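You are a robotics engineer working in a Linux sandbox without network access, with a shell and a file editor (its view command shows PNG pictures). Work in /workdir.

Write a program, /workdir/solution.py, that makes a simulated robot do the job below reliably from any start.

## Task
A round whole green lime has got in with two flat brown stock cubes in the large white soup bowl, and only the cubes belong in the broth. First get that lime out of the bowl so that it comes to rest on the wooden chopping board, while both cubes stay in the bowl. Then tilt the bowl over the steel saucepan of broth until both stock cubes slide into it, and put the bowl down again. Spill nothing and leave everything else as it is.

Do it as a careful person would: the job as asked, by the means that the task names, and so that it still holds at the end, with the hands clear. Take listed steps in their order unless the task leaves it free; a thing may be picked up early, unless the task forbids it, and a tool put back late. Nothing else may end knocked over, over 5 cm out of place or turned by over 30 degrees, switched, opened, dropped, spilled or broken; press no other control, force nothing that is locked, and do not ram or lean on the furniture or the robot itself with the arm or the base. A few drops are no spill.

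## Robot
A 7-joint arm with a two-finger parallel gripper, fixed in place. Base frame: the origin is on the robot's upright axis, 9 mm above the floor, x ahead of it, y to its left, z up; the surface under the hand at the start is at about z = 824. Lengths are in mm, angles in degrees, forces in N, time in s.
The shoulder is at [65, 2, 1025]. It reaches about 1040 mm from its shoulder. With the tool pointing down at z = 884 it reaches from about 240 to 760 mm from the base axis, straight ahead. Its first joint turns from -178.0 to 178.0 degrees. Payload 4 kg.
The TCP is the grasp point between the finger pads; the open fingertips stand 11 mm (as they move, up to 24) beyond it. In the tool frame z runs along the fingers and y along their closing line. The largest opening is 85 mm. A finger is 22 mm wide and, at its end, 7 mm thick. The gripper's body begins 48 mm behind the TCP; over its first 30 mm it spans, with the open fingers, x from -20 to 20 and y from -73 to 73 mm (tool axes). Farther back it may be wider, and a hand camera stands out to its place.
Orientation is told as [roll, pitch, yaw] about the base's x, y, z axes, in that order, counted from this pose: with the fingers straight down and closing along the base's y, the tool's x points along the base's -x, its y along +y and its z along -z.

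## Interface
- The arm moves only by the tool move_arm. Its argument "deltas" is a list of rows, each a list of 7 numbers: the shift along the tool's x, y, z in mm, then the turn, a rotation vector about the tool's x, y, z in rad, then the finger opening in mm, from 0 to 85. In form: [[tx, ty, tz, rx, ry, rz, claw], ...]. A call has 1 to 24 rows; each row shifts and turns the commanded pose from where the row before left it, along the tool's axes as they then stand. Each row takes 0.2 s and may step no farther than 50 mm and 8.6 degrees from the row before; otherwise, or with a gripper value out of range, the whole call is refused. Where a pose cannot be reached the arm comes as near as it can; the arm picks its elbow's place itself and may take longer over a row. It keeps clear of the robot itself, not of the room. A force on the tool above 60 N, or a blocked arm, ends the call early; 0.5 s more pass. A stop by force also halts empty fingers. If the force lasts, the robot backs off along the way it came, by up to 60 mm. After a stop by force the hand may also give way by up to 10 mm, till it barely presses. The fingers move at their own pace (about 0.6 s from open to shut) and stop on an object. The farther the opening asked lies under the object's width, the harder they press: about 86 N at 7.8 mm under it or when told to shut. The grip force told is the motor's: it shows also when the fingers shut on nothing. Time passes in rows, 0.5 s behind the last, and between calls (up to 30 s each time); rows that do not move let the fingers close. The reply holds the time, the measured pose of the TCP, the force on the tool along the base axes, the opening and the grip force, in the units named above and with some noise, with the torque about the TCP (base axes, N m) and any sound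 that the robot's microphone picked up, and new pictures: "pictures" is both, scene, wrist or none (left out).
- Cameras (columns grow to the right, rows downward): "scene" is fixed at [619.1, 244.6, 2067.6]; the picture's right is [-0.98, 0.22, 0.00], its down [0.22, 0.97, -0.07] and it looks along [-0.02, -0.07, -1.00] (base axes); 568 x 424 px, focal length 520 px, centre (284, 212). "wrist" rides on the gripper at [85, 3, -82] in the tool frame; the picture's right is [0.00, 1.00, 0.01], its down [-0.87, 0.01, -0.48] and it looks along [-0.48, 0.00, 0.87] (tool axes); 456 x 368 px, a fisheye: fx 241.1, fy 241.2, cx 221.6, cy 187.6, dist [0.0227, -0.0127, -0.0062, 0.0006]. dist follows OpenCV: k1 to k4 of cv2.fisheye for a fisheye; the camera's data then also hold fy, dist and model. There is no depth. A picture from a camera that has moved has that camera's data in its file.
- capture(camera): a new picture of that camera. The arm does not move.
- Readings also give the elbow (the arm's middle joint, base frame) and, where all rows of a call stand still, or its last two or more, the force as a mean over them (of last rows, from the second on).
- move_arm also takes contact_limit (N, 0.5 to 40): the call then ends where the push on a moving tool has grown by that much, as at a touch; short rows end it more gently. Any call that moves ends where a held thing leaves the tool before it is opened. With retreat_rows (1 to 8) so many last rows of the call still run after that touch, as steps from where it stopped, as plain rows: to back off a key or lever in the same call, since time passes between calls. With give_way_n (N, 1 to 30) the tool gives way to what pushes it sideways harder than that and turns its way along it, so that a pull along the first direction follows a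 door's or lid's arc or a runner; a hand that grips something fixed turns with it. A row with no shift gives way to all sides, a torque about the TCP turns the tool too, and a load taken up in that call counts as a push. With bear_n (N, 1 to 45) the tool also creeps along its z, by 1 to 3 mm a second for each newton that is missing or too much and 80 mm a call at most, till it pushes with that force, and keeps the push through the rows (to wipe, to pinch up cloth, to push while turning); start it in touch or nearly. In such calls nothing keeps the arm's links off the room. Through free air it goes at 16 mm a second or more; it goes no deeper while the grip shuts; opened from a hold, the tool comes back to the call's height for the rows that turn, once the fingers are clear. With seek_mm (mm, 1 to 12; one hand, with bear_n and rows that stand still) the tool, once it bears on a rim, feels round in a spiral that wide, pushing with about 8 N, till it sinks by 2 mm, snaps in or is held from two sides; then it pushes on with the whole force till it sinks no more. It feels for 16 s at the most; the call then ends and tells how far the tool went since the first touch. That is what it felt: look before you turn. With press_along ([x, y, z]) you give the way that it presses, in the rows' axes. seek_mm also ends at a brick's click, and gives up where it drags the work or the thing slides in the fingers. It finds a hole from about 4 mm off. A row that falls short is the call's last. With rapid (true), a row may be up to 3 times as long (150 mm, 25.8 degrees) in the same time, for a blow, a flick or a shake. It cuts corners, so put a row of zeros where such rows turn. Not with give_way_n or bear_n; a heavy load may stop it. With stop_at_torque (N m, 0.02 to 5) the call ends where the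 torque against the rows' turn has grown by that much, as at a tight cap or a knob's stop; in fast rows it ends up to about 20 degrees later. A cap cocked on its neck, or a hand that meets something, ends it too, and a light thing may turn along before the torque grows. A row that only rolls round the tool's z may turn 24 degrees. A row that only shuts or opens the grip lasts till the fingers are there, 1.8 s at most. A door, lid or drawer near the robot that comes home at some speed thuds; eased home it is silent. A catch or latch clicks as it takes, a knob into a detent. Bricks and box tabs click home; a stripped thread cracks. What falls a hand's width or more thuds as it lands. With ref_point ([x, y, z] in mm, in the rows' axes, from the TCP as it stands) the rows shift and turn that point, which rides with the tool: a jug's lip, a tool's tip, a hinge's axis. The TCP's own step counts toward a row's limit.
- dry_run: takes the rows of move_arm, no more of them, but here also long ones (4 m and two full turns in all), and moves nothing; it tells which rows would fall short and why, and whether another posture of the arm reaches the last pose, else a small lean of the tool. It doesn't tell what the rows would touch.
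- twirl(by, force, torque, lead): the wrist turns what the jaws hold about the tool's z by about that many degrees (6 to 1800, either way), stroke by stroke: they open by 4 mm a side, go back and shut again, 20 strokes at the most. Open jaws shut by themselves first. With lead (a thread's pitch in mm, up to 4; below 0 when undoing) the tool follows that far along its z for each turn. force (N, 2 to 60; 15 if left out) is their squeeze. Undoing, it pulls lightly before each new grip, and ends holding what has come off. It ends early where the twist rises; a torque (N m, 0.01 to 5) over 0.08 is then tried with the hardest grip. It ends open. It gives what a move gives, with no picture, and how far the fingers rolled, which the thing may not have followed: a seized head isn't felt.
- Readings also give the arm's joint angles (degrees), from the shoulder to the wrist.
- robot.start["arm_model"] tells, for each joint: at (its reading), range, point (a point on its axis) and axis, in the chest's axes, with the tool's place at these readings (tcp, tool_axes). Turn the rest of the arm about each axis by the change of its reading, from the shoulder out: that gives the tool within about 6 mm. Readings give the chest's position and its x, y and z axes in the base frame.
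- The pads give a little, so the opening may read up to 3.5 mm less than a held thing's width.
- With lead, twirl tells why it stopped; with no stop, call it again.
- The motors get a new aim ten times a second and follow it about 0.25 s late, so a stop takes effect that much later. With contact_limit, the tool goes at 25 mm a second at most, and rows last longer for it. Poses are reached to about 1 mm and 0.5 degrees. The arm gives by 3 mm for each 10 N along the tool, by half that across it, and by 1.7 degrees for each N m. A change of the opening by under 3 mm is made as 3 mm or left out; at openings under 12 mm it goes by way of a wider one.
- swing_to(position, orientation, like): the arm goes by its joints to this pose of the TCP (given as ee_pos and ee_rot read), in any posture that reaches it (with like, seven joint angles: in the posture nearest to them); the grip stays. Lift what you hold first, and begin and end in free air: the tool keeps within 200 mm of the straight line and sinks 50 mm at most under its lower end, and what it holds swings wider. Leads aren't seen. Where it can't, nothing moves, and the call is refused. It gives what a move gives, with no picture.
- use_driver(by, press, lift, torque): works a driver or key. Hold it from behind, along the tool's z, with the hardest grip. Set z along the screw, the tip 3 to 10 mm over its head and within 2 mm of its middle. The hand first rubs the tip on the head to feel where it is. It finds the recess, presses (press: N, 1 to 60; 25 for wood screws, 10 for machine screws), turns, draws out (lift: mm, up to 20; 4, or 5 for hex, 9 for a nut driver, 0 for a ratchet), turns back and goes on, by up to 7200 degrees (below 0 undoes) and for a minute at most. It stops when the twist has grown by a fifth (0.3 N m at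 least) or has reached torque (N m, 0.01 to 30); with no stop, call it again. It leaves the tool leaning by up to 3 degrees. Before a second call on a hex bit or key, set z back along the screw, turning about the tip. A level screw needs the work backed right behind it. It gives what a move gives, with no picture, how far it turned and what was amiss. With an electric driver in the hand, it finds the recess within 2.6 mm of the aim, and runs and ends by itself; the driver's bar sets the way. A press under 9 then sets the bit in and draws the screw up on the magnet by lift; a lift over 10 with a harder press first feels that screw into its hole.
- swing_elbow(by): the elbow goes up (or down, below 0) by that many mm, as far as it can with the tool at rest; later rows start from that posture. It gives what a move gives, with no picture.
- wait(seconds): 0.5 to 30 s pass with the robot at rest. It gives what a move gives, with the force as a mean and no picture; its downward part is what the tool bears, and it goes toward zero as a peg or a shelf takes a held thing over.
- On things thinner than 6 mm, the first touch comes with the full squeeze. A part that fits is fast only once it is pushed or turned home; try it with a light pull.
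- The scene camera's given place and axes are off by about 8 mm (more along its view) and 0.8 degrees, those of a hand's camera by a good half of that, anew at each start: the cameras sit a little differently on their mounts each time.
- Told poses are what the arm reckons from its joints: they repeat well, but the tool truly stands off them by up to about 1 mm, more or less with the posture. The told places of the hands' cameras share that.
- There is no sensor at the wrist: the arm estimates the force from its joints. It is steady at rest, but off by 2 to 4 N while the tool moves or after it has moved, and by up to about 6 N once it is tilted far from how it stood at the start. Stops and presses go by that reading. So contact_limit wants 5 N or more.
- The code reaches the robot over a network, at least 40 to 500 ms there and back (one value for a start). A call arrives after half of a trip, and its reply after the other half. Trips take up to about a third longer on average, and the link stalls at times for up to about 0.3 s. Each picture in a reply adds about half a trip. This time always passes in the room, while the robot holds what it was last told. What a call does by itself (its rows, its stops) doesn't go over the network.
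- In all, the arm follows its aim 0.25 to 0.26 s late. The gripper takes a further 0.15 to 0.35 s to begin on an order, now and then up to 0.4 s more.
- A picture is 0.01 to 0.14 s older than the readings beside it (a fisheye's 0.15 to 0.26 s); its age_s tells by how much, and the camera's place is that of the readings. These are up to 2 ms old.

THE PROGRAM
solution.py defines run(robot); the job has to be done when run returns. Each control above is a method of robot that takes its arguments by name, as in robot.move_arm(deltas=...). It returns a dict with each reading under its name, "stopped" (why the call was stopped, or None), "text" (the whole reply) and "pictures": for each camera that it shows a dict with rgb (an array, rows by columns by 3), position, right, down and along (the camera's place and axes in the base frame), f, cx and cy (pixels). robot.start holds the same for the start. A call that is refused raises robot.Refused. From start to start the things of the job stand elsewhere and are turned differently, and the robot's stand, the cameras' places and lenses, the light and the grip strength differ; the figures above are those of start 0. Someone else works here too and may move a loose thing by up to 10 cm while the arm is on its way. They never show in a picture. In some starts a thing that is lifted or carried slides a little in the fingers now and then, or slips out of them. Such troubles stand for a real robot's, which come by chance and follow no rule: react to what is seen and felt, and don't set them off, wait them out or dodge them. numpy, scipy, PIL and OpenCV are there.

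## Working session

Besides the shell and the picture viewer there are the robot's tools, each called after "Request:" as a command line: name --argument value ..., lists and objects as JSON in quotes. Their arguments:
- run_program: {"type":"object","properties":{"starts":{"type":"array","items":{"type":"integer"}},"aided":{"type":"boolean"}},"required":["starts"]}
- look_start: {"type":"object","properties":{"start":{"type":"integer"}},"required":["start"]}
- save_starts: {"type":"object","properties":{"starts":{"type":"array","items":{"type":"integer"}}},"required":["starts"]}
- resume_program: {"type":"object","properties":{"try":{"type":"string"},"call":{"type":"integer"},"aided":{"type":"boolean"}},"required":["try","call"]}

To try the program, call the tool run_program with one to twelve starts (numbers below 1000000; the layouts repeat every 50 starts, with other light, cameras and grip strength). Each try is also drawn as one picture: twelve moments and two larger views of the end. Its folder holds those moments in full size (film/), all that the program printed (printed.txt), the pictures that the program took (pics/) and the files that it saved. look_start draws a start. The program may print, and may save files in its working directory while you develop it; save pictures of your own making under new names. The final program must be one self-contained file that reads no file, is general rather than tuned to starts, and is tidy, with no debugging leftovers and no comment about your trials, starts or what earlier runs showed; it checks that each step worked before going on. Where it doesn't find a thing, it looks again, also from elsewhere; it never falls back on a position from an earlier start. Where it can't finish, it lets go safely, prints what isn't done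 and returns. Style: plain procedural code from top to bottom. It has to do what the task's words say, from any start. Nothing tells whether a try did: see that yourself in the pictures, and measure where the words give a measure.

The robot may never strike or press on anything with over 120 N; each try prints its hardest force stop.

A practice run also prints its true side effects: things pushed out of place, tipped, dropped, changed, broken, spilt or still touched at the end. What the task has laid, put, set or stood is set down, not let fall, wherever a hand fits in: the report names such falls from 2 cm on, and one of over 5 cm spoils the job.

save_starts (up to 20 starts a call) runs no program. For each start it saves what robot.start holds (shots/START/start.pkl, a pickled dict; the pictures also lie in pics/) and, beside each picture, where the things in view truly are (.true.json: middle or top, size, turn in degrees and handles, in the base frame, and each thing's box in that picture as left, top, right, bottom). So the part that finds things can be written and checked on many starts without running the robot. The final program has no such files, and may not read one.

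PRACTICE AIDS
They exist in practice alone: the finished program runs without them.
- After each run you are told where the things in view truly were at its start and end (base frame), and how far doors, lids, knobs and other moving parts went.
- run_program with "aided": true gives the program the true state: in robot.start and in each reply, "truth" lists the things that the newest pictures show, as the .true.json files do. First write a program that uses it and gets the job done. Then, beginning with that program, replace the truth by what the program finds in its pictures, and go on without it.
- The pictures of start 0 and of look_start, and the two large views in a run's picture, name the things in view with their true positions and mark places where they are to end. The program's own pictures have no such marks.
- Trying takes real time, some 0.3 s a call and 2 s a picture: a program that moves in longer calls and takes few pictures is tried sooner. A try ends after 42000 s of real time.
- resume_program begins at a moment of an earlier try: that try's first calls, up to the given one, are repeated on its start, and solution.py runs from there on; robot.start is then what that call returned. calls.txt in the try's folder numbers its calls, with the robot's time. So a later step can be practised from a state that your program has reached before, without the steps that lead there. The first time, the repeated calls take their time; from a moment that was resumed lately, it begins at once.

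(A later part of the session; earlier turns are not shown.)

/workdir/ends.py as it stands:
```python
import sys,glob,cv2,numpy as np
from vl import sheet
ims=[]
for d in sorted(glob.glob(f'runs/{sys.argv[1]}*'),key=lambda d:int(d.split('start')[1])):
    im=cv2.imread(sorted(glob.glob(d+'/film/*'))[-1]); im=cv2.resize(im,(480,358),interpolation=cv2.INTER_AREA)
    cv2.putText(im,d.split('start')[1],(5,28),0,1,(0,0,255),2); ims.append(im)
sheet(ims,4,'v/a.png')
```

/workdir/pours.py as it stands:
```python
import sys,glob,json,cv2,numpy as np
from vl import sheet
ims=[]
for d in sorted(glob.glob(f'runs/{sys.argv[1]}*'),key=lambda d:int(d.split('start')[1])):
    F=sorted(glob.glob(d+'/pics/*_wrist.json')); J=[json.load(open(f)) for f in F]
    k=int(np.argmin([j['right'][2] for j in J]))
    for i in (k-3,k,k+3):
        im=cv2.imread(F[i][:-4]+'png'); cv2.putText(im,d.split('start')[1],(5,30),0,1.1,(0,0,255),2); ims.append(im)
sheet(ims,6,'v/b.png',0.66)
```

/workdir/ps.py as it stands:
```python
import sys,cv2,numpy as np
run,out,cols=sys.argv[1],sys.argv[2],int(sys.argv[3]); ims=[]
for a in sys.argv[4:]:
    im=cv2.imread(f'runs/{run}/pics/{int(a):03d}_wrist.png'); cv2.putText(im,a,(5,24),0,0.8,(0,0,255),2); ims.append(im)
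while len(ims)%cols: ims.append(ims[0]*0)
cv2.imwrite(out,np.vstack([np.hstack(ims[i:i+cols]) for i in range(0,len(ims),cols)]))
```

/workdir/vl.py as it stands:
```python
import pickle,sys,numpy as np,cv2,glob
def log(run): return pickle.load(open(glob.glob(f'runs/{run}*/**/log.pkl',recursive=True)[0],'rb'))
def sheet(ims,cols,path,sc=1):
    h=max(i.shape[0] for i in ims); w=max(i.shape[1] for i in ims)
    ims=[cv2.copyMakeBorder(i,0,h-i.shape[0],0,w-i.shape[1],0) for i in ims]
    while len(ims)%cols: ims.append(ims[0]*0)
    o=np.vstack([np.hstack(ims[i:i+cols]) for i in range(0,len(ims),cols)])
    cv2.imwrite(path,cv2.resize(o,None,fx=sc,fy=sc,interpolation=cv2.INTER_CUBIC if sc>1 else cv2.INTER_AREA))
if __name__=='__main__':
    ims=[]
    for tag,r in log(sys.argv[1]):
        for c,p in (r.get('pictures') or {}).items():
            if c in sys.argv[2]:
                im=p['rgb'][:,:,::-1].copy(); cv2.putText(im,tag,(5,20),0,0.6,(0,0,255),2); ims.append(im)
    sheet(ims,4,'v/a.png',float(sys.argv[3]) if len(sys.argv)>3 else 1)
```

Request:
run_program --starts '[91243,1210,1216,1202,91231,91226,1207,91240]'

```text
start 91243: the program ran to its end; ended at 164 s after 60 calls; force stops 0; side effects: none; picture: runs/048_start91243/film.png
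truly, at the start (base frame, mm): lime middle [389.0, 79.0, 866.0], turned -89.0 degrees; chopping board top [664.0, 15.0, 848.0], turned -89.0 degrees; soup bowl middle [389.0, 101.0, 859.0], turned -89.0 degrees; saucepan middle [574.0, 474.0, 881.0], turned 104.0 degrees; stock cube middle [405.0, 104.0, 840.0], turned -90.0 degrees; stock cube middle [372.0, 103.0, 840.0], turned -88.0 degrees; lemongrass stalk middle [548.0, -229.0, 832.0], turned 10.0 degrees; pressed lime half middle [471.0, -332.0, 842.0], turned -19.0 degrees; lemongrass stalk middle [539.0, -262.0, 832.0], turned 8.0 degrees; spring onion leaf middle [610.0, -30.0, 852.0], turned to 0.0 degrees (shut -70.0, open 70.0); spring onion leaf middle [618.0, -24.0, 851.0], turned to 0.0 degrees (shut -70.0, open 70.0); spring onion leaf middle [636.0, -42.0, 856.0], turned to -0.1 degrees (shut -70.0, open 70.0); spring onion middle [552.0, 84.0, 855.0], turned -89.0 degrees
truly, at the end (base frame, mm): lime middle [736.0, -104.0, 871.0], turned -100.0 degrees; chopping board top [664.0, 15.0, 848.0], turned -89.0 degrees; soup bowl middle [390.0, 99.0, 859.0], turned -91.0 degrees; saucepan middle [574.0, 474.0, 881.0], turned 104.0 degrees; lime half middle [766.0, 20.0, 888.0], turned -90.0 degrees; spring onion leaf middle [652.0, -38.0, 857.0], turned to -0.0 degrees (shut -70.0, open 70.0); spring onion leaf middle [636.0, -42.0, 856.0], turned to -0.0 degrees (shut -70.0, open 70.0); spring onion leaf middle [642.0, -37.0, 850.0], turned to -0.0 degrees (shut -70.0, open 70.0); spring onion leaf middle [653.0, -12.0, 852.0], turned to -0.0 degrees (shut -70.0, open 70.0); glass citrus juicer middle [760.0, 15.0, 871.0], turned 132.0 degrees; spring onion leaf middle [610.0, -30.0, 852.0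], turned to 0.0 degrees (shut -70.0, open 70.0); garlic clove middle [744.0, -278.0, 841.0], turned -69.0 degrees; spring onion leaf middle [618.0, -24.0, 851.0], turned to 0.0 degrees (shut -70.0, open 70.0); garlic clove middle [695.0, -296.0, 840.0], turned -124.0 degrees; side plate middle [720.0, -298.0, 837.0], turned -89.0 degrees; oak chopping board middle [664.0, 15.0, 838.0], turned -89.0 degrees
truly, parts that move: spring onion leaf turns from -70 (shut) to 70 (open) degrees: 0 at the start, 0 to 0 on the way, 0 at the end; spring onion leaf turns from -70 (shut) to 70 (open) degrees: 0 at the start, 0 to 0 on the way, 0 at the end; spring onion leaf turns from -70 (shut) to 70 (open) degrees: -0.1 at the start, -0.1 to -0 on the way, -0 at the end; spring onion leaf turns from -70 (shut) to 70 (open) degrees: 0 at the start, 0 to 0 on the way, -0 at the end; spring onion leaf turns from -70 (shut) to 70 (open) degrees: -0 at the start, -0 to -0 on the way, -0 at the end; spring onion leaf turns from -70 (shut) to 70 (open) degrees: -0.1 at the start, -0.1 to -0 on the way, -0 at the end; four zone key slides from 0 (shut) to 1 (open) mm: -0 at the start, -0 to -0 on the way, -0 at the end; top utensil unit drawer slides from 0 (shut) to 438 (open) mm: 0 at the start, 0 to 0 on the way, 0 at the end

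start 1210: the program ran to its end; ended at 171 s after 58 calls; force stops 0; side effects: none; picture: runs/048_start1210/film.png
truly, at the start (base frame, mm): lime middle [121.0, -345.0, 874.0], turned -175.0 degrees; chopping board top [95.0, -624.0, 856.0], turned -173.0 degrees; soup bowl middle [143.0, -343.0, 867.0], turned -175.0 degrees; saucepan middle [532.0, -526.0, 890.0], turned -9.0 degrees; stock cube middle [148.0, -360.0, 848.0], turned -175.0 degrees; stock cube middle [145.0, -326.0, 848.0], turned -172.0 degrees; spring onion leaf middle [44.0, -575.0, 860.0], turned to 0.0 degrees (shut -70.0, open 70.0); spring onion middle [152.0, -503.0, 864.0], turned -173.0 degrees; spring onion leaf middle [51.0, -582.0, 859.0], turned to 0.0 degrees (shut -70.0, open 70.0); spring onion middle [139.0, -543.0, 864.0], turned -173.0 degrees; spring onion leaf middle [34.0, -602.0, 864.0], turned to -0.1 degrees (shut -70.0, open 70.0); lemongrass stalk middle [-175.0, -503.0, 840.0], turned -71.0 degrees; spring onion leaf middle [41.0, -608.0, 859.0], turned to -0.1 degrees (shut -70.0, open 70.0); spring onion leaf middle [40.0, -618.0, 865.0], turned to -0.1 degrees (shut -70.0, open 70.0); spring onion leaf middle [66.0, -616.0, 860.0], turned to 0.0 degrees (shut -70.0, open 70.0); lemongrass stalk middle [-225.0, -513.0, 840.0], turned -83.0 degrees
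truly, at the end (base frame, mm): lime middle [-50.0, -560.0, 880.0], turned 173.0 degrees; chopping board top [95.0, -624.0, 856.0], turned -173.0 degrees; soup bowl middle [140.0, -345.0, 867.0], turned -163.0 degrees; saucepan middle [532.0, -526.0, 890.0], turned -9.0 degrees; spring onion leaf middle [34.0, -602.0, 864.0], turned to -0.0 degrees (shut -70.0, open 70.0); spring onion leaf middle [40.0, -618.0, 866.0], turned to -0.0 degrees (shut -70.0, open 70.0); spring onion leaf middle [44.0, -575.0, 860.0], turned to 0.0 degrees (shut -70.0, open 70.0); spring onion leaf middle [41.0, -608.0, 859.0], turned to -0.0 degrees (shut -70.0, open 70.0); lemongrass stalk middle [-175.0, -503.0, 840.0], turned -71.0 degrees; spring onion leaf middle [51.0, -582.0, 859.0], turned to 0.0 degrees (shut -70.0, open 70.0); spring onion leaf middle [66.0, -616.0, 860.0], turned to -0.0 degrees (shut -70.0, open 70.0); lemongrass stalk middle [-225.0, -513.0, 840.0], turned -83.0 degrees; garlic clove middle [-232.0, -687.0, 848.0], turned 150.0 degrees; small garnish bowl middle [-294.0, -554.0, 853.0], turned -175.0 degrees; garlic clove middle [-210.0, -736.0, 849.0], turned -155.0 degrees; oak chopping board middle [95.0, -624.0, 846.0], turned -173.0 degrees
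truly, parts that move: spring onion leaf turns from -70 (shut) to 70 (open) degrees: 0 at the start, 0 to 0 on the way, 0 at the end; spring onion leaf turns from -70 (shut) to 70 (open) degrees: 0 at the start, 0 to 0 on the way, 0 at the end; spring onion leaf turns from -70 (shut) to 70 (open) degrees: -0.1 at the start, -0.1 to -0 on the way, -0 at the end; spring onion leaf turns from -70 (shut) to 70 (open) degrees: -0.1 at the start, -0.1 to -0 on the way, -0 at the end; spring onion leaf turns from -70 (shut) to 70 (open) degrees: -0.1 at the start, -0.1 to -0 on the way, -0 at the end; spring onion leaf turns from -70 (shut) to 70 (open) degrees: 0 at the start, 0 to 0 on the way, -0 at the end; four zone key slides from 0 (shut) to 1 (open) mm: -0 at the start, -0 to -0 on the way, -0 at the end; three zone key slides from 0 (shut) to 1 (open) mm: -0 at the start, -0 to -0 on the way, -0 at the end

start 1216: the program ran to its end; ended at 159 s after 66 calls; force stops 0; side effects: none; picture: runs/048_start1216/film.png
truly, at the start (base frame, mm): lime middle [376.0, 157.0, 889.0], turned -89.0 degrees; chopping board top [652.0, 112.0, 872.0], turned -92.0 degrees; soup bowl middle [376.0, 179.0, 883.0], turned -89.0 degrees; saucepan middle [593.0, 526.0, 906.0], turned 76.0 degrees; stock cube middle [393.0, 182.0, 864.0], turned -89.0 degrees; stock cube middle [359.0, 182.0, 864.0], turned -86.0 degrees; four zone key middle [279.0, 436.0, 856.0], slid to -0.0 (shut 0.0, open 1.0); three zone key middle [278.0, 478.0, 856.0], slid to -0.0 (shut 0.0, open 1.0); two zone key middle [277.0, 521.0, 856.0], slid to -0.0 (shut 0.0, open 1.0); one zone key middle [276.0, 563.0, 856.0], slid to -0.0 (shut 0.0, open 1.0)
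truly, at the end (base frame, mm): lime middle [712.0, -18.0, 896.0], turned -94.0 degrees; chopping board top [652.0, 112.0, 872.0], turned -92.0 degrees; soup bowl middle [378.0, 179.0, 883.0], turned -85.0 degrees; saucepan middle [593.0, 526.0, 906.0], turned 76.0 degrees; spring onion leaf middle [638.0, 58.0, 881.0], turned to -0.0 degrees (shut -70.0, open 70.0); lime half middle [757.0, 113.0, 913.0], turned -92.0 degrees; spring onion leaf middle [621.0, 55.0, 880.0], turned to -0.0 degrees (shut -70.0, open 70.0); spring onion leaf middle [628.0, 60.0, 875.0], turned to -0.0 degrees (shut -70.0, open 70.0); spring onion leaf middle [640.0, 84.0, 876.0], turned to 0.0 degrees (shut -70.0, open 70.0); spring onion leaf middle [596.0, 68.0, 876.0], turned to 0.0 degrees (shut -70.0, open 70.0); spring onion leaf middle [604.0, 74.0, 875.0], turned to 0.0 degrees (shut -70.0, open 70.0); glass citrus juicer middle [750.0, 107.0, 896.0], turned 129.0 degrees; garlic clove middle [745.0, -202.0, 865.0], turned -69.0 degrees; garlic clove middle [695.0, -221.0, 864.0], turned -124.0 degrees; side plate middle [721.0, -222.0, 861.0], turned -89.0 degrees; oak chopping board middle [652.0, 112.0, 862.0], turned -92.0 degrees
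truly, parts that move: four zone key slides from 0 (shut) to 1 (open) mm: -0 at the start, -0 to -0 on the way, -0 at the end; three zone key slides from 0 (shut) to 1 (open) mm: -0 at the start, -0 to -0 on the way, -0 at the end; two zone key slides from 0 (shut) to 1 (open) mm: -0 at the start, -0 to -0 on the way, -0 at the end; one zone key slides from 0 (shut) to 1 (open) mm: -0 at the start, -0 to -0 on the way, -0 at the end; spring onion leaf turns from -70 (shut) to 70 (open) degrees: 0 at the start, 0 to 0 on the way, 0 at the end; spring onion leaf turns from -70 (shut) to 70 (open) degrees: 0 at the start, 0 to 0 on the way, 0 at the end; spring onion leaf turns from -70 (shut) to 70 (open) degrees: -0 at the start, -0 to -0 on the way, -0 at the end; spring onion leaf turns from -70 (shut) to 70 (open) degrees: 0 at the start, 0 to 0 on the way, 0 at the end

start 1202: the program ran to its end; ended at 181 s after 74 calls; force stops 0; side effects: none; picture: runs/048_start1202/film.png
truly, at the start (base frame, mm): lime middle [405.0, 62.0, 872.0], turned -96.0 degrees; chopping board top [662.0, -9.0, 859.0], turned -93.0 degrees; soup bowl middle [405.0, 83.0, 870.0], turned -93.0 degrees; saucepan middle [556.0, 404.0, 893.0], turned 158.0 degrees; stock cube middle [423.0, 86.0, 851.0], turned -96.0 degrees; stock cube middle [387.0, 88.0, 851.0], turned -93.0 degrees; four zone key middle [331.0, 347.0, 843.0], slid to -0.0 (shut 0.0, open 1.0); three zone key middle [333.0, 389.0, 843.0], slid to -0.0 (shut 0.0, open 1.0); two zone key middle [336.0, 431.0, 843.0], slid to -0.0 (shut 0.0, open 1.0); one zone key middle [338.0, 473.0, 843.0], slid to -0.0 (shut 0.0, open 1.0)
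truly, at the end (base frame, mm): lime middle [724.0, -136.0, 880.0], turned -98.0 degrees; chopping board top [662.0, -9.0, 859.0], turned -93.0 degrees; soup bowl middle [414.0, 79.0, 870.0], turned -96.0 degrees; saucepan middle [556.0, 404.0, 893.0], turned 158.0 degrees; lime half middle [766.0, -10.0, 900.0], turned -93.0 degrees; spring onion leaf middle [646.0, -63.0, 868.0], turned to -0.0 degrees (shut -70.0, open 70.0); spring onion leaf middle [629.0, -66.0, 867.0], turned to -0.0 degrees (shut -70.0, open 70.0); spring onion leaf middle [637.0, -60.0, 862.0], turned to -0.0 degrees (shut -70.0, open 70.0); spring onion leaf middle [649.0, -36.0, 863.0], turned to -0.0 degrees (shut -70.0, open 70.0); glass citrus juicer middle [759.0, -15.0, 883.0], turned 128.0 degrees; spring onion leaf middle [604.0, -52.0, 863.0], turned to 0.0 degrees (shut -70.0, open 70.0); spring onion leaf middle [613.0, -46.0, 862.0], turned to 0.0 degrees (shut -70.0, open 70.0); garlic clove middle [740.0, -328.0, 852.0], turned -73.0 degrees; garlic clove middle [689.0, -342.0, 851.0], turned -128.0 degrees; oak chopping board middle [662.0, -9.0, 849.0], turned -93.0 degrees; side plate middle [714.0, -346.0, 848.0], turned -93.0 degrees
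truly, parts that move: four zone key slides from 0 (shut) to 1 (open) mm: -0 at the start, -0 to -0 on the way, -0 at the end; three zone key slides from 0 (shut) to 1 (open) mm: -0 at the start, -0 to -0 on the way, -0 at the end; two zone key slides from 0 (shut) to 1 (open) mm: -0 at the start, -0 to -0 on the way, -0 at the end; one zone key slides from 0 (shut) to 1 (open) mm: -0 at the start, -0 to -0 on the way, -0 at the end; spring onion leaf turns from -70 (shut) to 70 (open) degrees: 0 at the start, 0 to 0 on the way, 0 at the end; spring onion leaf turns from -70 (shut) to 70 (open) degrees: 0 at the start, 0 to 0 on the way, 0 at the end; spring onion leaf turns from -70 (shut) to 70 (open) degrees: -0.1 at the start, -0.1 to -0 on the way, -0 at the end; spring onion leaf turns from -70 (shut) to 70 (open) degrees: 0.1 at the start, 0 to 0.1 on the way, -0 at the end

start 91231: the program ran to its end; ended at 156 s after 63 calls; force stops 0; side effects: none; picture: runs/048_start91231/film.png
truly, at the start (base frame, mm): lime middle [403.0, 53.0, 878.0], turned -91.0 degrees; chopping board top [680.0, -12.0, 862.0], turned -81.0 degrees; soup bowl middle [404.0, 75.0, 874.0], turned -90.0 degrees; saucepan middle [587.0, 436.0, 896.0], turned 116.0 degrees; stock cube middle [420.0, 77.0, 855.0], turned -91.0 degrees; stock cube middle [387.0, 77.0, 855.0], turned -89.0 degrees; spring onion middle [557.0, 40.0, 870.0], turned -81.0 degrees; spring onion middle [597.0, 29.0, 870.0], turned -81.0 degrees; teaspoon middle [604.0, 135.0, 869.0], turned 0.0 degrees; spring onion leaf middle [633.0, -66.0, 867.0], turned to 0.0 degrees (shut -70.0, open 70.0); spring onion leaf middle [640.0, -58.0, 866.0], turned to 0.0 degrees (shut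 -70.0, open 70.0); ginger piece middle [658.0, 72.0, 874.0], turned -81.0 degrees; spring onion leaf middle [660.0, -74.0, 870.0], turned to -0.1 degrees (shut -70.0, open 70.0)
truly, at the end (base frame, mm): lime middle [625.0, -160.0, 884.0], turned -103.0 degrees; chopping board top [680.0, -12.0, 862.0], turned -81.0 degrees; soup bowl middle [407.0, 75.0, 874.0], turned -82.0 degrees; saucepan middle [587.0, 436.0, 896.0], turned 116.0 degrees; spring onion leaf middle [660.0, -74.0, 870.0], turned to -0.0 degrees (shut -70.0, open 70.0); spring onion leaf middle [633.0, -66.0, 867.0], turned to 0.0 degrees (shut -70.0, open 70.0); spring onion leaf middle [676.0, -68.0, 872.0], turned to -0.0 degrees (shut -70.0, open 70.0); spring onion leaf middle [666.0, -67.0, 865.0], turned to -0.0 degrees (shut -70.0, open 70.0); spring onion leaf middle [640.0, -58.0, 866.0], turned to 0.0 degrees (shut -70.0, open 70.0); lemongrass stalk middle [553.0, -295.0, 846.0], turned 7.0 degrees; lemongrass stalk middle [499.0, -229.0, 846.0], turned -19.0 degrees; spring onion leaf middle [673.0, -41.0, 866.0], turned to -0.0 degrees (shut -70.0, open 70.0); garlic clove middle [710.0, -331.0, 855.0], turned -125.0 degrees; small garnish bowl middle [571.0, -379.0, 859.0], turned -90.0 degrees; garlic clove middle [760.0, -314.0, 855.0], turned -70.0 degrees; side plate middle [735.0, -333.0, 851.0], turned -90.0 degrees
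truly, parts that move: spring onion leaf turns from -70 (shut) to 70 (open) degrees: 0 at the start, 0 to 0 on the way, 0 at the end; spring onion leaf turns from -70 (shut) to 70 (open) degrees: 0 at the start, 0 to 0 on the way, 0 at the end; spring onion leaf turns from -70 (shut) to 70 (open) degrees: -0.1 at the start, -0.1 to -0 on the way, -0 at the end; spring onion leaf turns from -70 (shut) to 70 (open) degrees: 0 at the start, 0 to 0 on the way, -0 at the end; spring onion leaf turns from -70 (shut) to 70 (open) degrees: -0.1 at the start, -0.1 to -0 on the way, -0 at the end; spring onion leaf turns from -70 (shut) to 70 (open) degrees: -0.1 at the start, -0.1 to -0 on the way, -0 at the end; four zone key slides from 0 (shut) to 1 (open) mm: -0 at the start, -0 to -0 on the way, -0 at the end; three zone key slides from 0 (shut) to 1 (open) mm: -0 at the start, -0 to -0 on the way, -0 at the end

start 91226: the program ran to its end; ended at 155 s after 63 calls; force stops 0; side effects: none; picture: runs/048_start91226/film.png
truly, at the start (base frame, mm): lime middle [375.0, 109.0, 899.0], turned -88.0 degrees; chopping board top [656.0, 22.0, 881.0], turned -79.0 degrees; soup bowl middle [375.0, 109.0, 892.0], turned -88.0 degrees; saucepan middle [615.0, 537.0, 915.0], turned 79.0 degrees; stock cube middle [359.0, 108.0, 873.0], turned -88.0 degrees; lemongrass stalk middle [534.0, -227.0, 864.0], turned -4.0 degrees; lemongrass stalk middle [523.0, -257.0, 864.0], turned -5.0 degrees; pressed lime half middle [470.0, -339.0, 875.0], turned -18.0 degrees; wooden spoon middle [381.0, -413.0, 867.0], turned -4.0 degrees
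truly, at the end (base frame, mm): lime middle [602.0, -141.0, 902.0], turned -100.0 degrees; chopping board top [656.0, 22.0, 881.0], turned -79.0 degrees; soup bowl middle [378.0, 107.0, 892.0], turned -89.0 degrees; saucepan middle [615.0, 537.0, 915.0], turned 79.0 degrees; lemongrass stalk middle [534.0, -227.0, 864.0], turned -4.0 degrees; spring onion leaf middle [638.0, -42.0, 889.0], turned to -0.0 degrees (shut -70.0, open 70.0); spring onion leaf middle [655.0, -35.0, 890.0], turned to -0.0 degrees (shut -70.0, open 70.0); spring onion leaf middle [610.0, -35.0, 885.0], turned to 0.0 degrees (shut -70.0, open 70.0); lemongrass stalk middle [523.0, -257.0, 864.0], turned -5.0 degrees; spring onion leaf middle [644.0, -35.0, 883.0], turned to -0.0 degrees (shut -70.0, open 70.0); spring onion leaf middle [617.0, -26.0, 884.0], turned to 0.0 degrees (shut -70.0, open 70.0); garlic clove middle [701.0, -296.0, 873.0], turned -123.0 degrees; spring onion leaf middle [650.0, -8.0, 885.0], turned to -0.0 degrees (shut -70.0, open 70.0); small garnish bowl middle [561.0, -351.0, 877.0], turned -88.0 degrees; garlic clove middle [752.0, -277.0, 874.0], turned -68.0 degrees; side plate middle [727.0, -298.0, 869.0], turned -88.0 degrees
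truly, parts that move: spring onion leaf turns from -70 (shut) to 70 (open) degrees: 0 at the start, 0 to 0 on the way, 0 at the end; spring onion leaf turns from -70 (shut) to 70 (open) degrees: 0 at the start, 0 to 0 on the way, 0 at the end; spring onion leaf turns from -70 (shut) to 70 (open) degrees: -0.1 at the start, -0.1 to -0 on the way, -0 at the end; spring onion leaf turns from -70 (shut) to 70 (open) degrees: 0 at the start, 0 to 0 on the way, -0 at the end; spring onion leaf turns from -70 (shut) to 70 (open) degrees: -0 at the start, -0 to -0 on the way, -0 at the end; spring onion leaf turns from -70 (shut) to 70 (open) degrees: -0.1 at the start, -0.1 to -0 on the way, -0 at the end; four zone key slides from 0 (shut) to 1 (open) mm: -0 at the start, -0 to -0 on the way, -0 at the end; top utensil unit drawer slides from 0 (shut) to 455 (open) mm: 0 at the start, 0 to 0 on the way, 0 at the end

start 1207: the program ran to its end; ended at 230 s after 78 calls; force stops 0; side effects: none; picture: runs/048_start1207/film.png
truly, at the start (base frame, mm): lime middle [392.0, 119.0, 896.0], turned -81.0 degrees; chopping board top [663.0, 57.0, 884.0], turned -87.0 degrees; soup bowl middle [393.0, 135.0, 895.0], turned -87.0 degrees; saucepan middle [509.0, 504.0, 918.0], turned 175.0 degrees; stock cube middle [406.0, 147.0, 876.0], turned -101.0 degrees; stock cube middle [378.0, 146.0, 876.0], turned -65.0 degrees; four zone key middle [287.0, 390.0, 868.0], slid to -0.0 (shut 0.0, open 1.0); three zone key middle [284.0, 433.0, 868.0], slid to -0.0 (shut 0.0, open 1.0); two zone key middle [282.0, 475.0, 868.0], slid to -0.0 (shut 0.0, open 1.0); one zone key middle [280.0, 518.0, 868.0], slid to -0.0 (shut 0.0, open 1.0)
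truly, at the end (base frame, mm): lime middle [734.0, -75.0, 906.0], turned -94.0 degrees; chopping board top [663.0, 57.0, 884.0], turned -87.0 degrees; soup bowl middle [397.0, 135.0, 895.0], turned -73.0 degrees; saucepan middle [509.0, 504.0, 918.0], turned 175.0 degrees; spring onion leaf middle [653.0, 1.0, 893.0], turned to -0.0 degrees (shut -70.0, open 70.0); spring onion leaf middle [636.0, -3.0, 892.0], turned to -0.0 degrees (shut -70.0, open 70.0); lime half middle [768.0, 66.0, 925.0], turned -87.0 degrees; spring onion leaf middle [643.0, 3.0, 886.0], turned to -0.0 degrees (shut -70.0, open 70.0); spring onion leaf middle [653.0, 28.0, 888.0], turned to -0.0 degrees (shut -70.0, open 70.0); spring onion leaf middle [610.0, 8.0, 888.0], turned to 0.0 degrees (shut -70.0, open 70.0); spring onion leaf middle [617.0, 15.0, 887.0], turned to 0.0 degrees (shut -70.0, open 70.0); garlic clove middle [777.0, -236.0, 876.0], turned -67.0 degrees; garlic clove middle [727.0, -257.0, 876.0], turned -122.0 degrees; glass citrus juicer middle [762.0, 61.0, 908.0], turned 134.0 degrees; side plate middle [752.0, -257.0, 872.0], turned -87.0 degrees; garlic clove middle [766.0, -272.0, 876.0], turned 43.0 degrees
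truly, parts that move: four zone key slides from 0 (shut) to 1 (open) mm: -0 at the start, -0 to -0 on the way, -0 at the end; three zone key slides from 0 (shut) to 1 (open) mm: -0 at the start, -0 to -0 on the way, -0 at the end; two zone key slides from 0 (shut) to 1 (open) mm: -0 at the start, -0 to -0 on the way, -0 at the end; one zone key slides from 0 (shut) to 1 (open) mm: -0 at the start, -0 to -0 on the way, -0 at the end; spring onion leaf turns from -70 (shut) to 70 (open) degrees: 0 at the start, 0 to 0 on the way, 0 at the end; spring onion leaf turns from -70 (shut) to 70 (open) degrees: 0 at the start, 0 to 0 on the way, 0 at the end; spring onion leaf turns from -70 (shut) to 70 (open) degrees: -0 at the start, -0 to -0 on the way, -0 at the end; spring onion leaf turns from -70 (shut) to 70 (open) degrees: 0 at the start, 0 to 0 on the way, -0 at the end

start 91240: the program ran to its end; ended at 162 s after 61 calls; force stops 0; side effects: none; picture: runs/048_start91240/film.png
truly, at the start (base frame, mm): lime middle [404.0, 121.0, 904.0], turned -87.0 degrees; chopping board top [690.0, 68.0, 885.0], turned -72.0 degrees; soup bowl middle [402.0, 145.0, 897.0], turned -87.0 degrees; saucepan middle [602.0, 494.0, 920.0], turned 127.0 degrees; stock cube middle [419.0, 146.0, 877.0], turned -87.0 degrees; stock cube middle [386.0, 144.0, 877.0], turned -86.0 degrees; spring onion middle [556.0, 103.0, 893.0], turned -72.0 degrees; teaspoon middle [590.0, 206.0, 892.0], turned 8.0 degrees; four zone key middle [295.0, 404.0, 869.0], slid to -0.0 (shut 0.0, open 1.0); three zone key middle [292.0, 447.0, 869.0], slid to -0.0 (shut 0.0, open 1.0); spring onion middle [599.0, 97.0, 893.0], turned -73.0 degrees; ginger piece middle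 [654.0, 150.0, 896.0], turned -72.0 degrees; two zone key middle [290.0, 490.0, 869.0], slid to -0.0 (shut 0.0, open 1.0)
truly, at the end (base frame, mm): lime middle [653.0, -94.0, 909.0], turned -96.0 degrees; chopping board top [690.0, 68.0, 885.0], turned -72.0 degrees; soup bowl middle [408.0, 142.0, 897.0], turned -78.0 degrees; saucepan middle [602.0, 494.0, 920.0], turned 127.0 degrees; spring onion leaf middle [679.0, 2.0, 893.0], turned to -0.0 degrees (shut -70.0, open 70.0); spring onion leaf middle [650.0, 6.0, 890.0], turned to 0.0 degrees (shut -70.0, open 70.0); spring onion leaf middle [694.0, 11.0, 895.0], turned to -0.0 degrees (shut -70.0, open 70.0); spring onion leaf middle [655.0, 15.0, 889.0], turned to 0.0 degrees (shut -70.0, open 70.0); spring onion leaf middle [684.0, 10.0, 888.0], turned to -0.0 degrees (shut -70.0, open 70.0); lemongrass stalk middle [598.0, -228.0, 869.0], turned 16.0 degrees; spring onion leaf middle [687.0, 37.0, 889.0], turned to -0.0 degrees (shut -70.0, open 70.0); lemongrass stalk middle [536.0, -213.0, 869.0], turned 31.0 degrees; garlic clove middle [742.0, -252.0, 877.0], turned -122.0 degrees; garlic clove middle [792.0, -232.0, 878.0], turned -67.0 degrees; small garnish bowl middle [603.0, -311.0, 882.0], turned -87.0 degrees; side plate middle [768.0, -253.0, 874.0], turned -87.0 degrees
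truly, parts that move: four zone key slides from 0 (shut) to 1 (open) mm: -0 at the start, -0 to -0 on the way, -0 at the end; three zone key slides from 0 (shut) to 1 (open) mm: -0 at the start, -0 to -0 on the way, -0 at the end; two zone key slides from 0 (shut) to 1 (open) mm: -0 at the start, -0 to -0 on the way, -0 at the end; spring onion leaf turns from -70 (shut) to 70 (open) degrees: 0 at the start, 0 to 0 on the way, 0 at the end; spring onion leaf turns from -70 (shut) to 70 (open) degrees: 0 at the start, 0 to 0 on the way, 0 at the end; spring onion leaf turns from -70 (shut) to 70 (open) degrees: 0 at the start, 0 to 0 on the way, -0 at the end; spring onion leaf turns from -70 (shut) to 70 (open) degrees: -0.1 at the start, -0.1 to -0 on the way, -0 at the end; spring onion leaf turns from -70 (shut) to 70 (open) degrees: -0 at the start, -0 to -0 on the way, -0 at the end
```

```bash
cd /workdir && md5sum solution.py && wc -c runs/048_*/printed.txt | tail -1 && python3 ends.py 048 && python3 pours.py 048 && python3 -c "
import cv2
for n in 'ab':
    i=cv2.imread(f'v/{n}.png'); cv2.imwrite(f'v/{n}.png',cv2.resize(i,None,fx=.8,fy=.8,interpolation=cv2.INTER_AREA))"; for d in runs/045_* runs/048_*; do echo -n "${d#runs/}:$(ls $d/pics | grep -c wrist.png) "; done; echo; for s in 1207 1202; do ls runs/048_start$s/pics | grep wrist.png | cut -c1-3 | tr '\n' ' '; echo; done
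```

```text
85f577064e2b38bab64ca63d8f09c9c0  solution.py
0 total
045_start238:34 045_start305:34 045_start417:34 045_start44:34 045_start45:34 045_start46:34 045_start47:34 045_start48:34 045_start49:34 045_start513:34 045_start600:34 045_start734:34 048_start1202:38 048_start1207:42 048_start1210:34 048_start1216:34 048_start91226:34 048_start91231:34 048_start91240:34 048_start91243:34 
000 002 005 006 008 009 011 012 013 015 016 018 036 043 044 046 047 049 050 055 058 059 061 062 069 072 073 077 080 082 083 085 086 087 089 090 091 098 100 101 103 104 
000 002 004 005 006 008 009 010 012 013 014 016 031 038 039 041 042 044 045 050 058 061 062 066 069 071 072 074 075 076 078 079 081 089 092 093 094 096 
```

View /workdir/v/a.png

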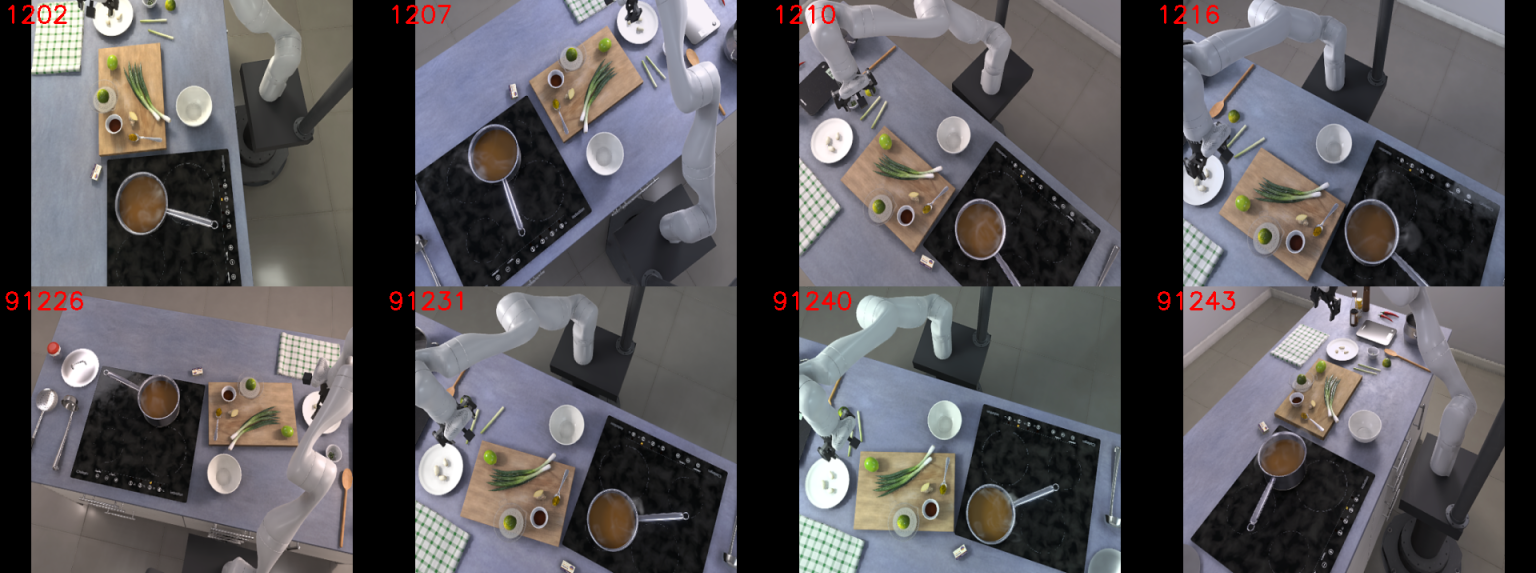

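View /workdir/v/b.png

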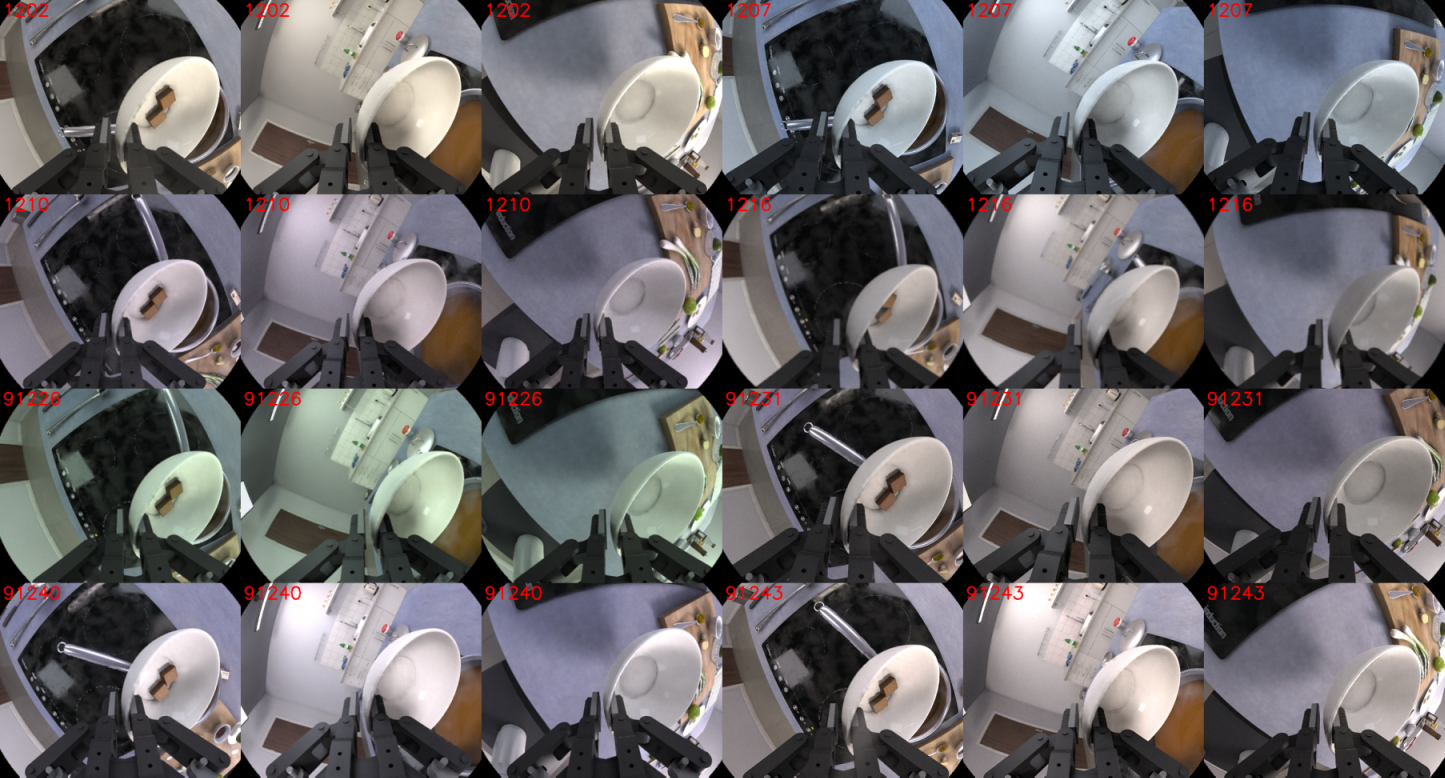

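```bash
cd /workdir && python3 ps.py 048_start1202 v/a.png 5 45 50 58 61 66 && python3 ps.py 048_start1207 v/b.png 5 55 58 62 69 77 && python3 -c "
import cv2,numpy as np
cv2.imwrite('v/c.png',cv2.resize(np.vstack([cv2.imread('v/a.png'),cv2.imread('v/b.png')]),None,fx=.75,fy=.75,interpolation=cv2.INTER_AREA))"; grep -nE "open\(|pickle|truth|_Spy|print\(" solution.py
```

```text
1124:        print(f"Not done: {undone} ({reason}).")
```

View /workdir/v/c.png

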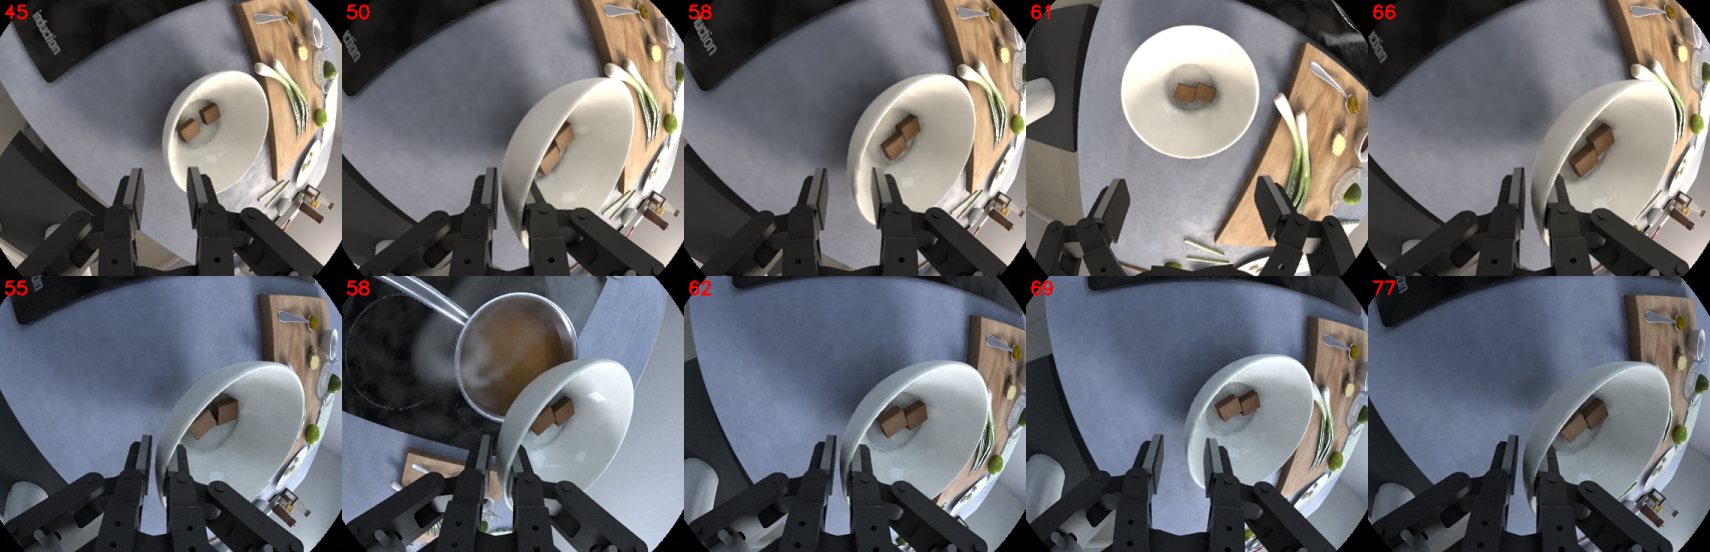

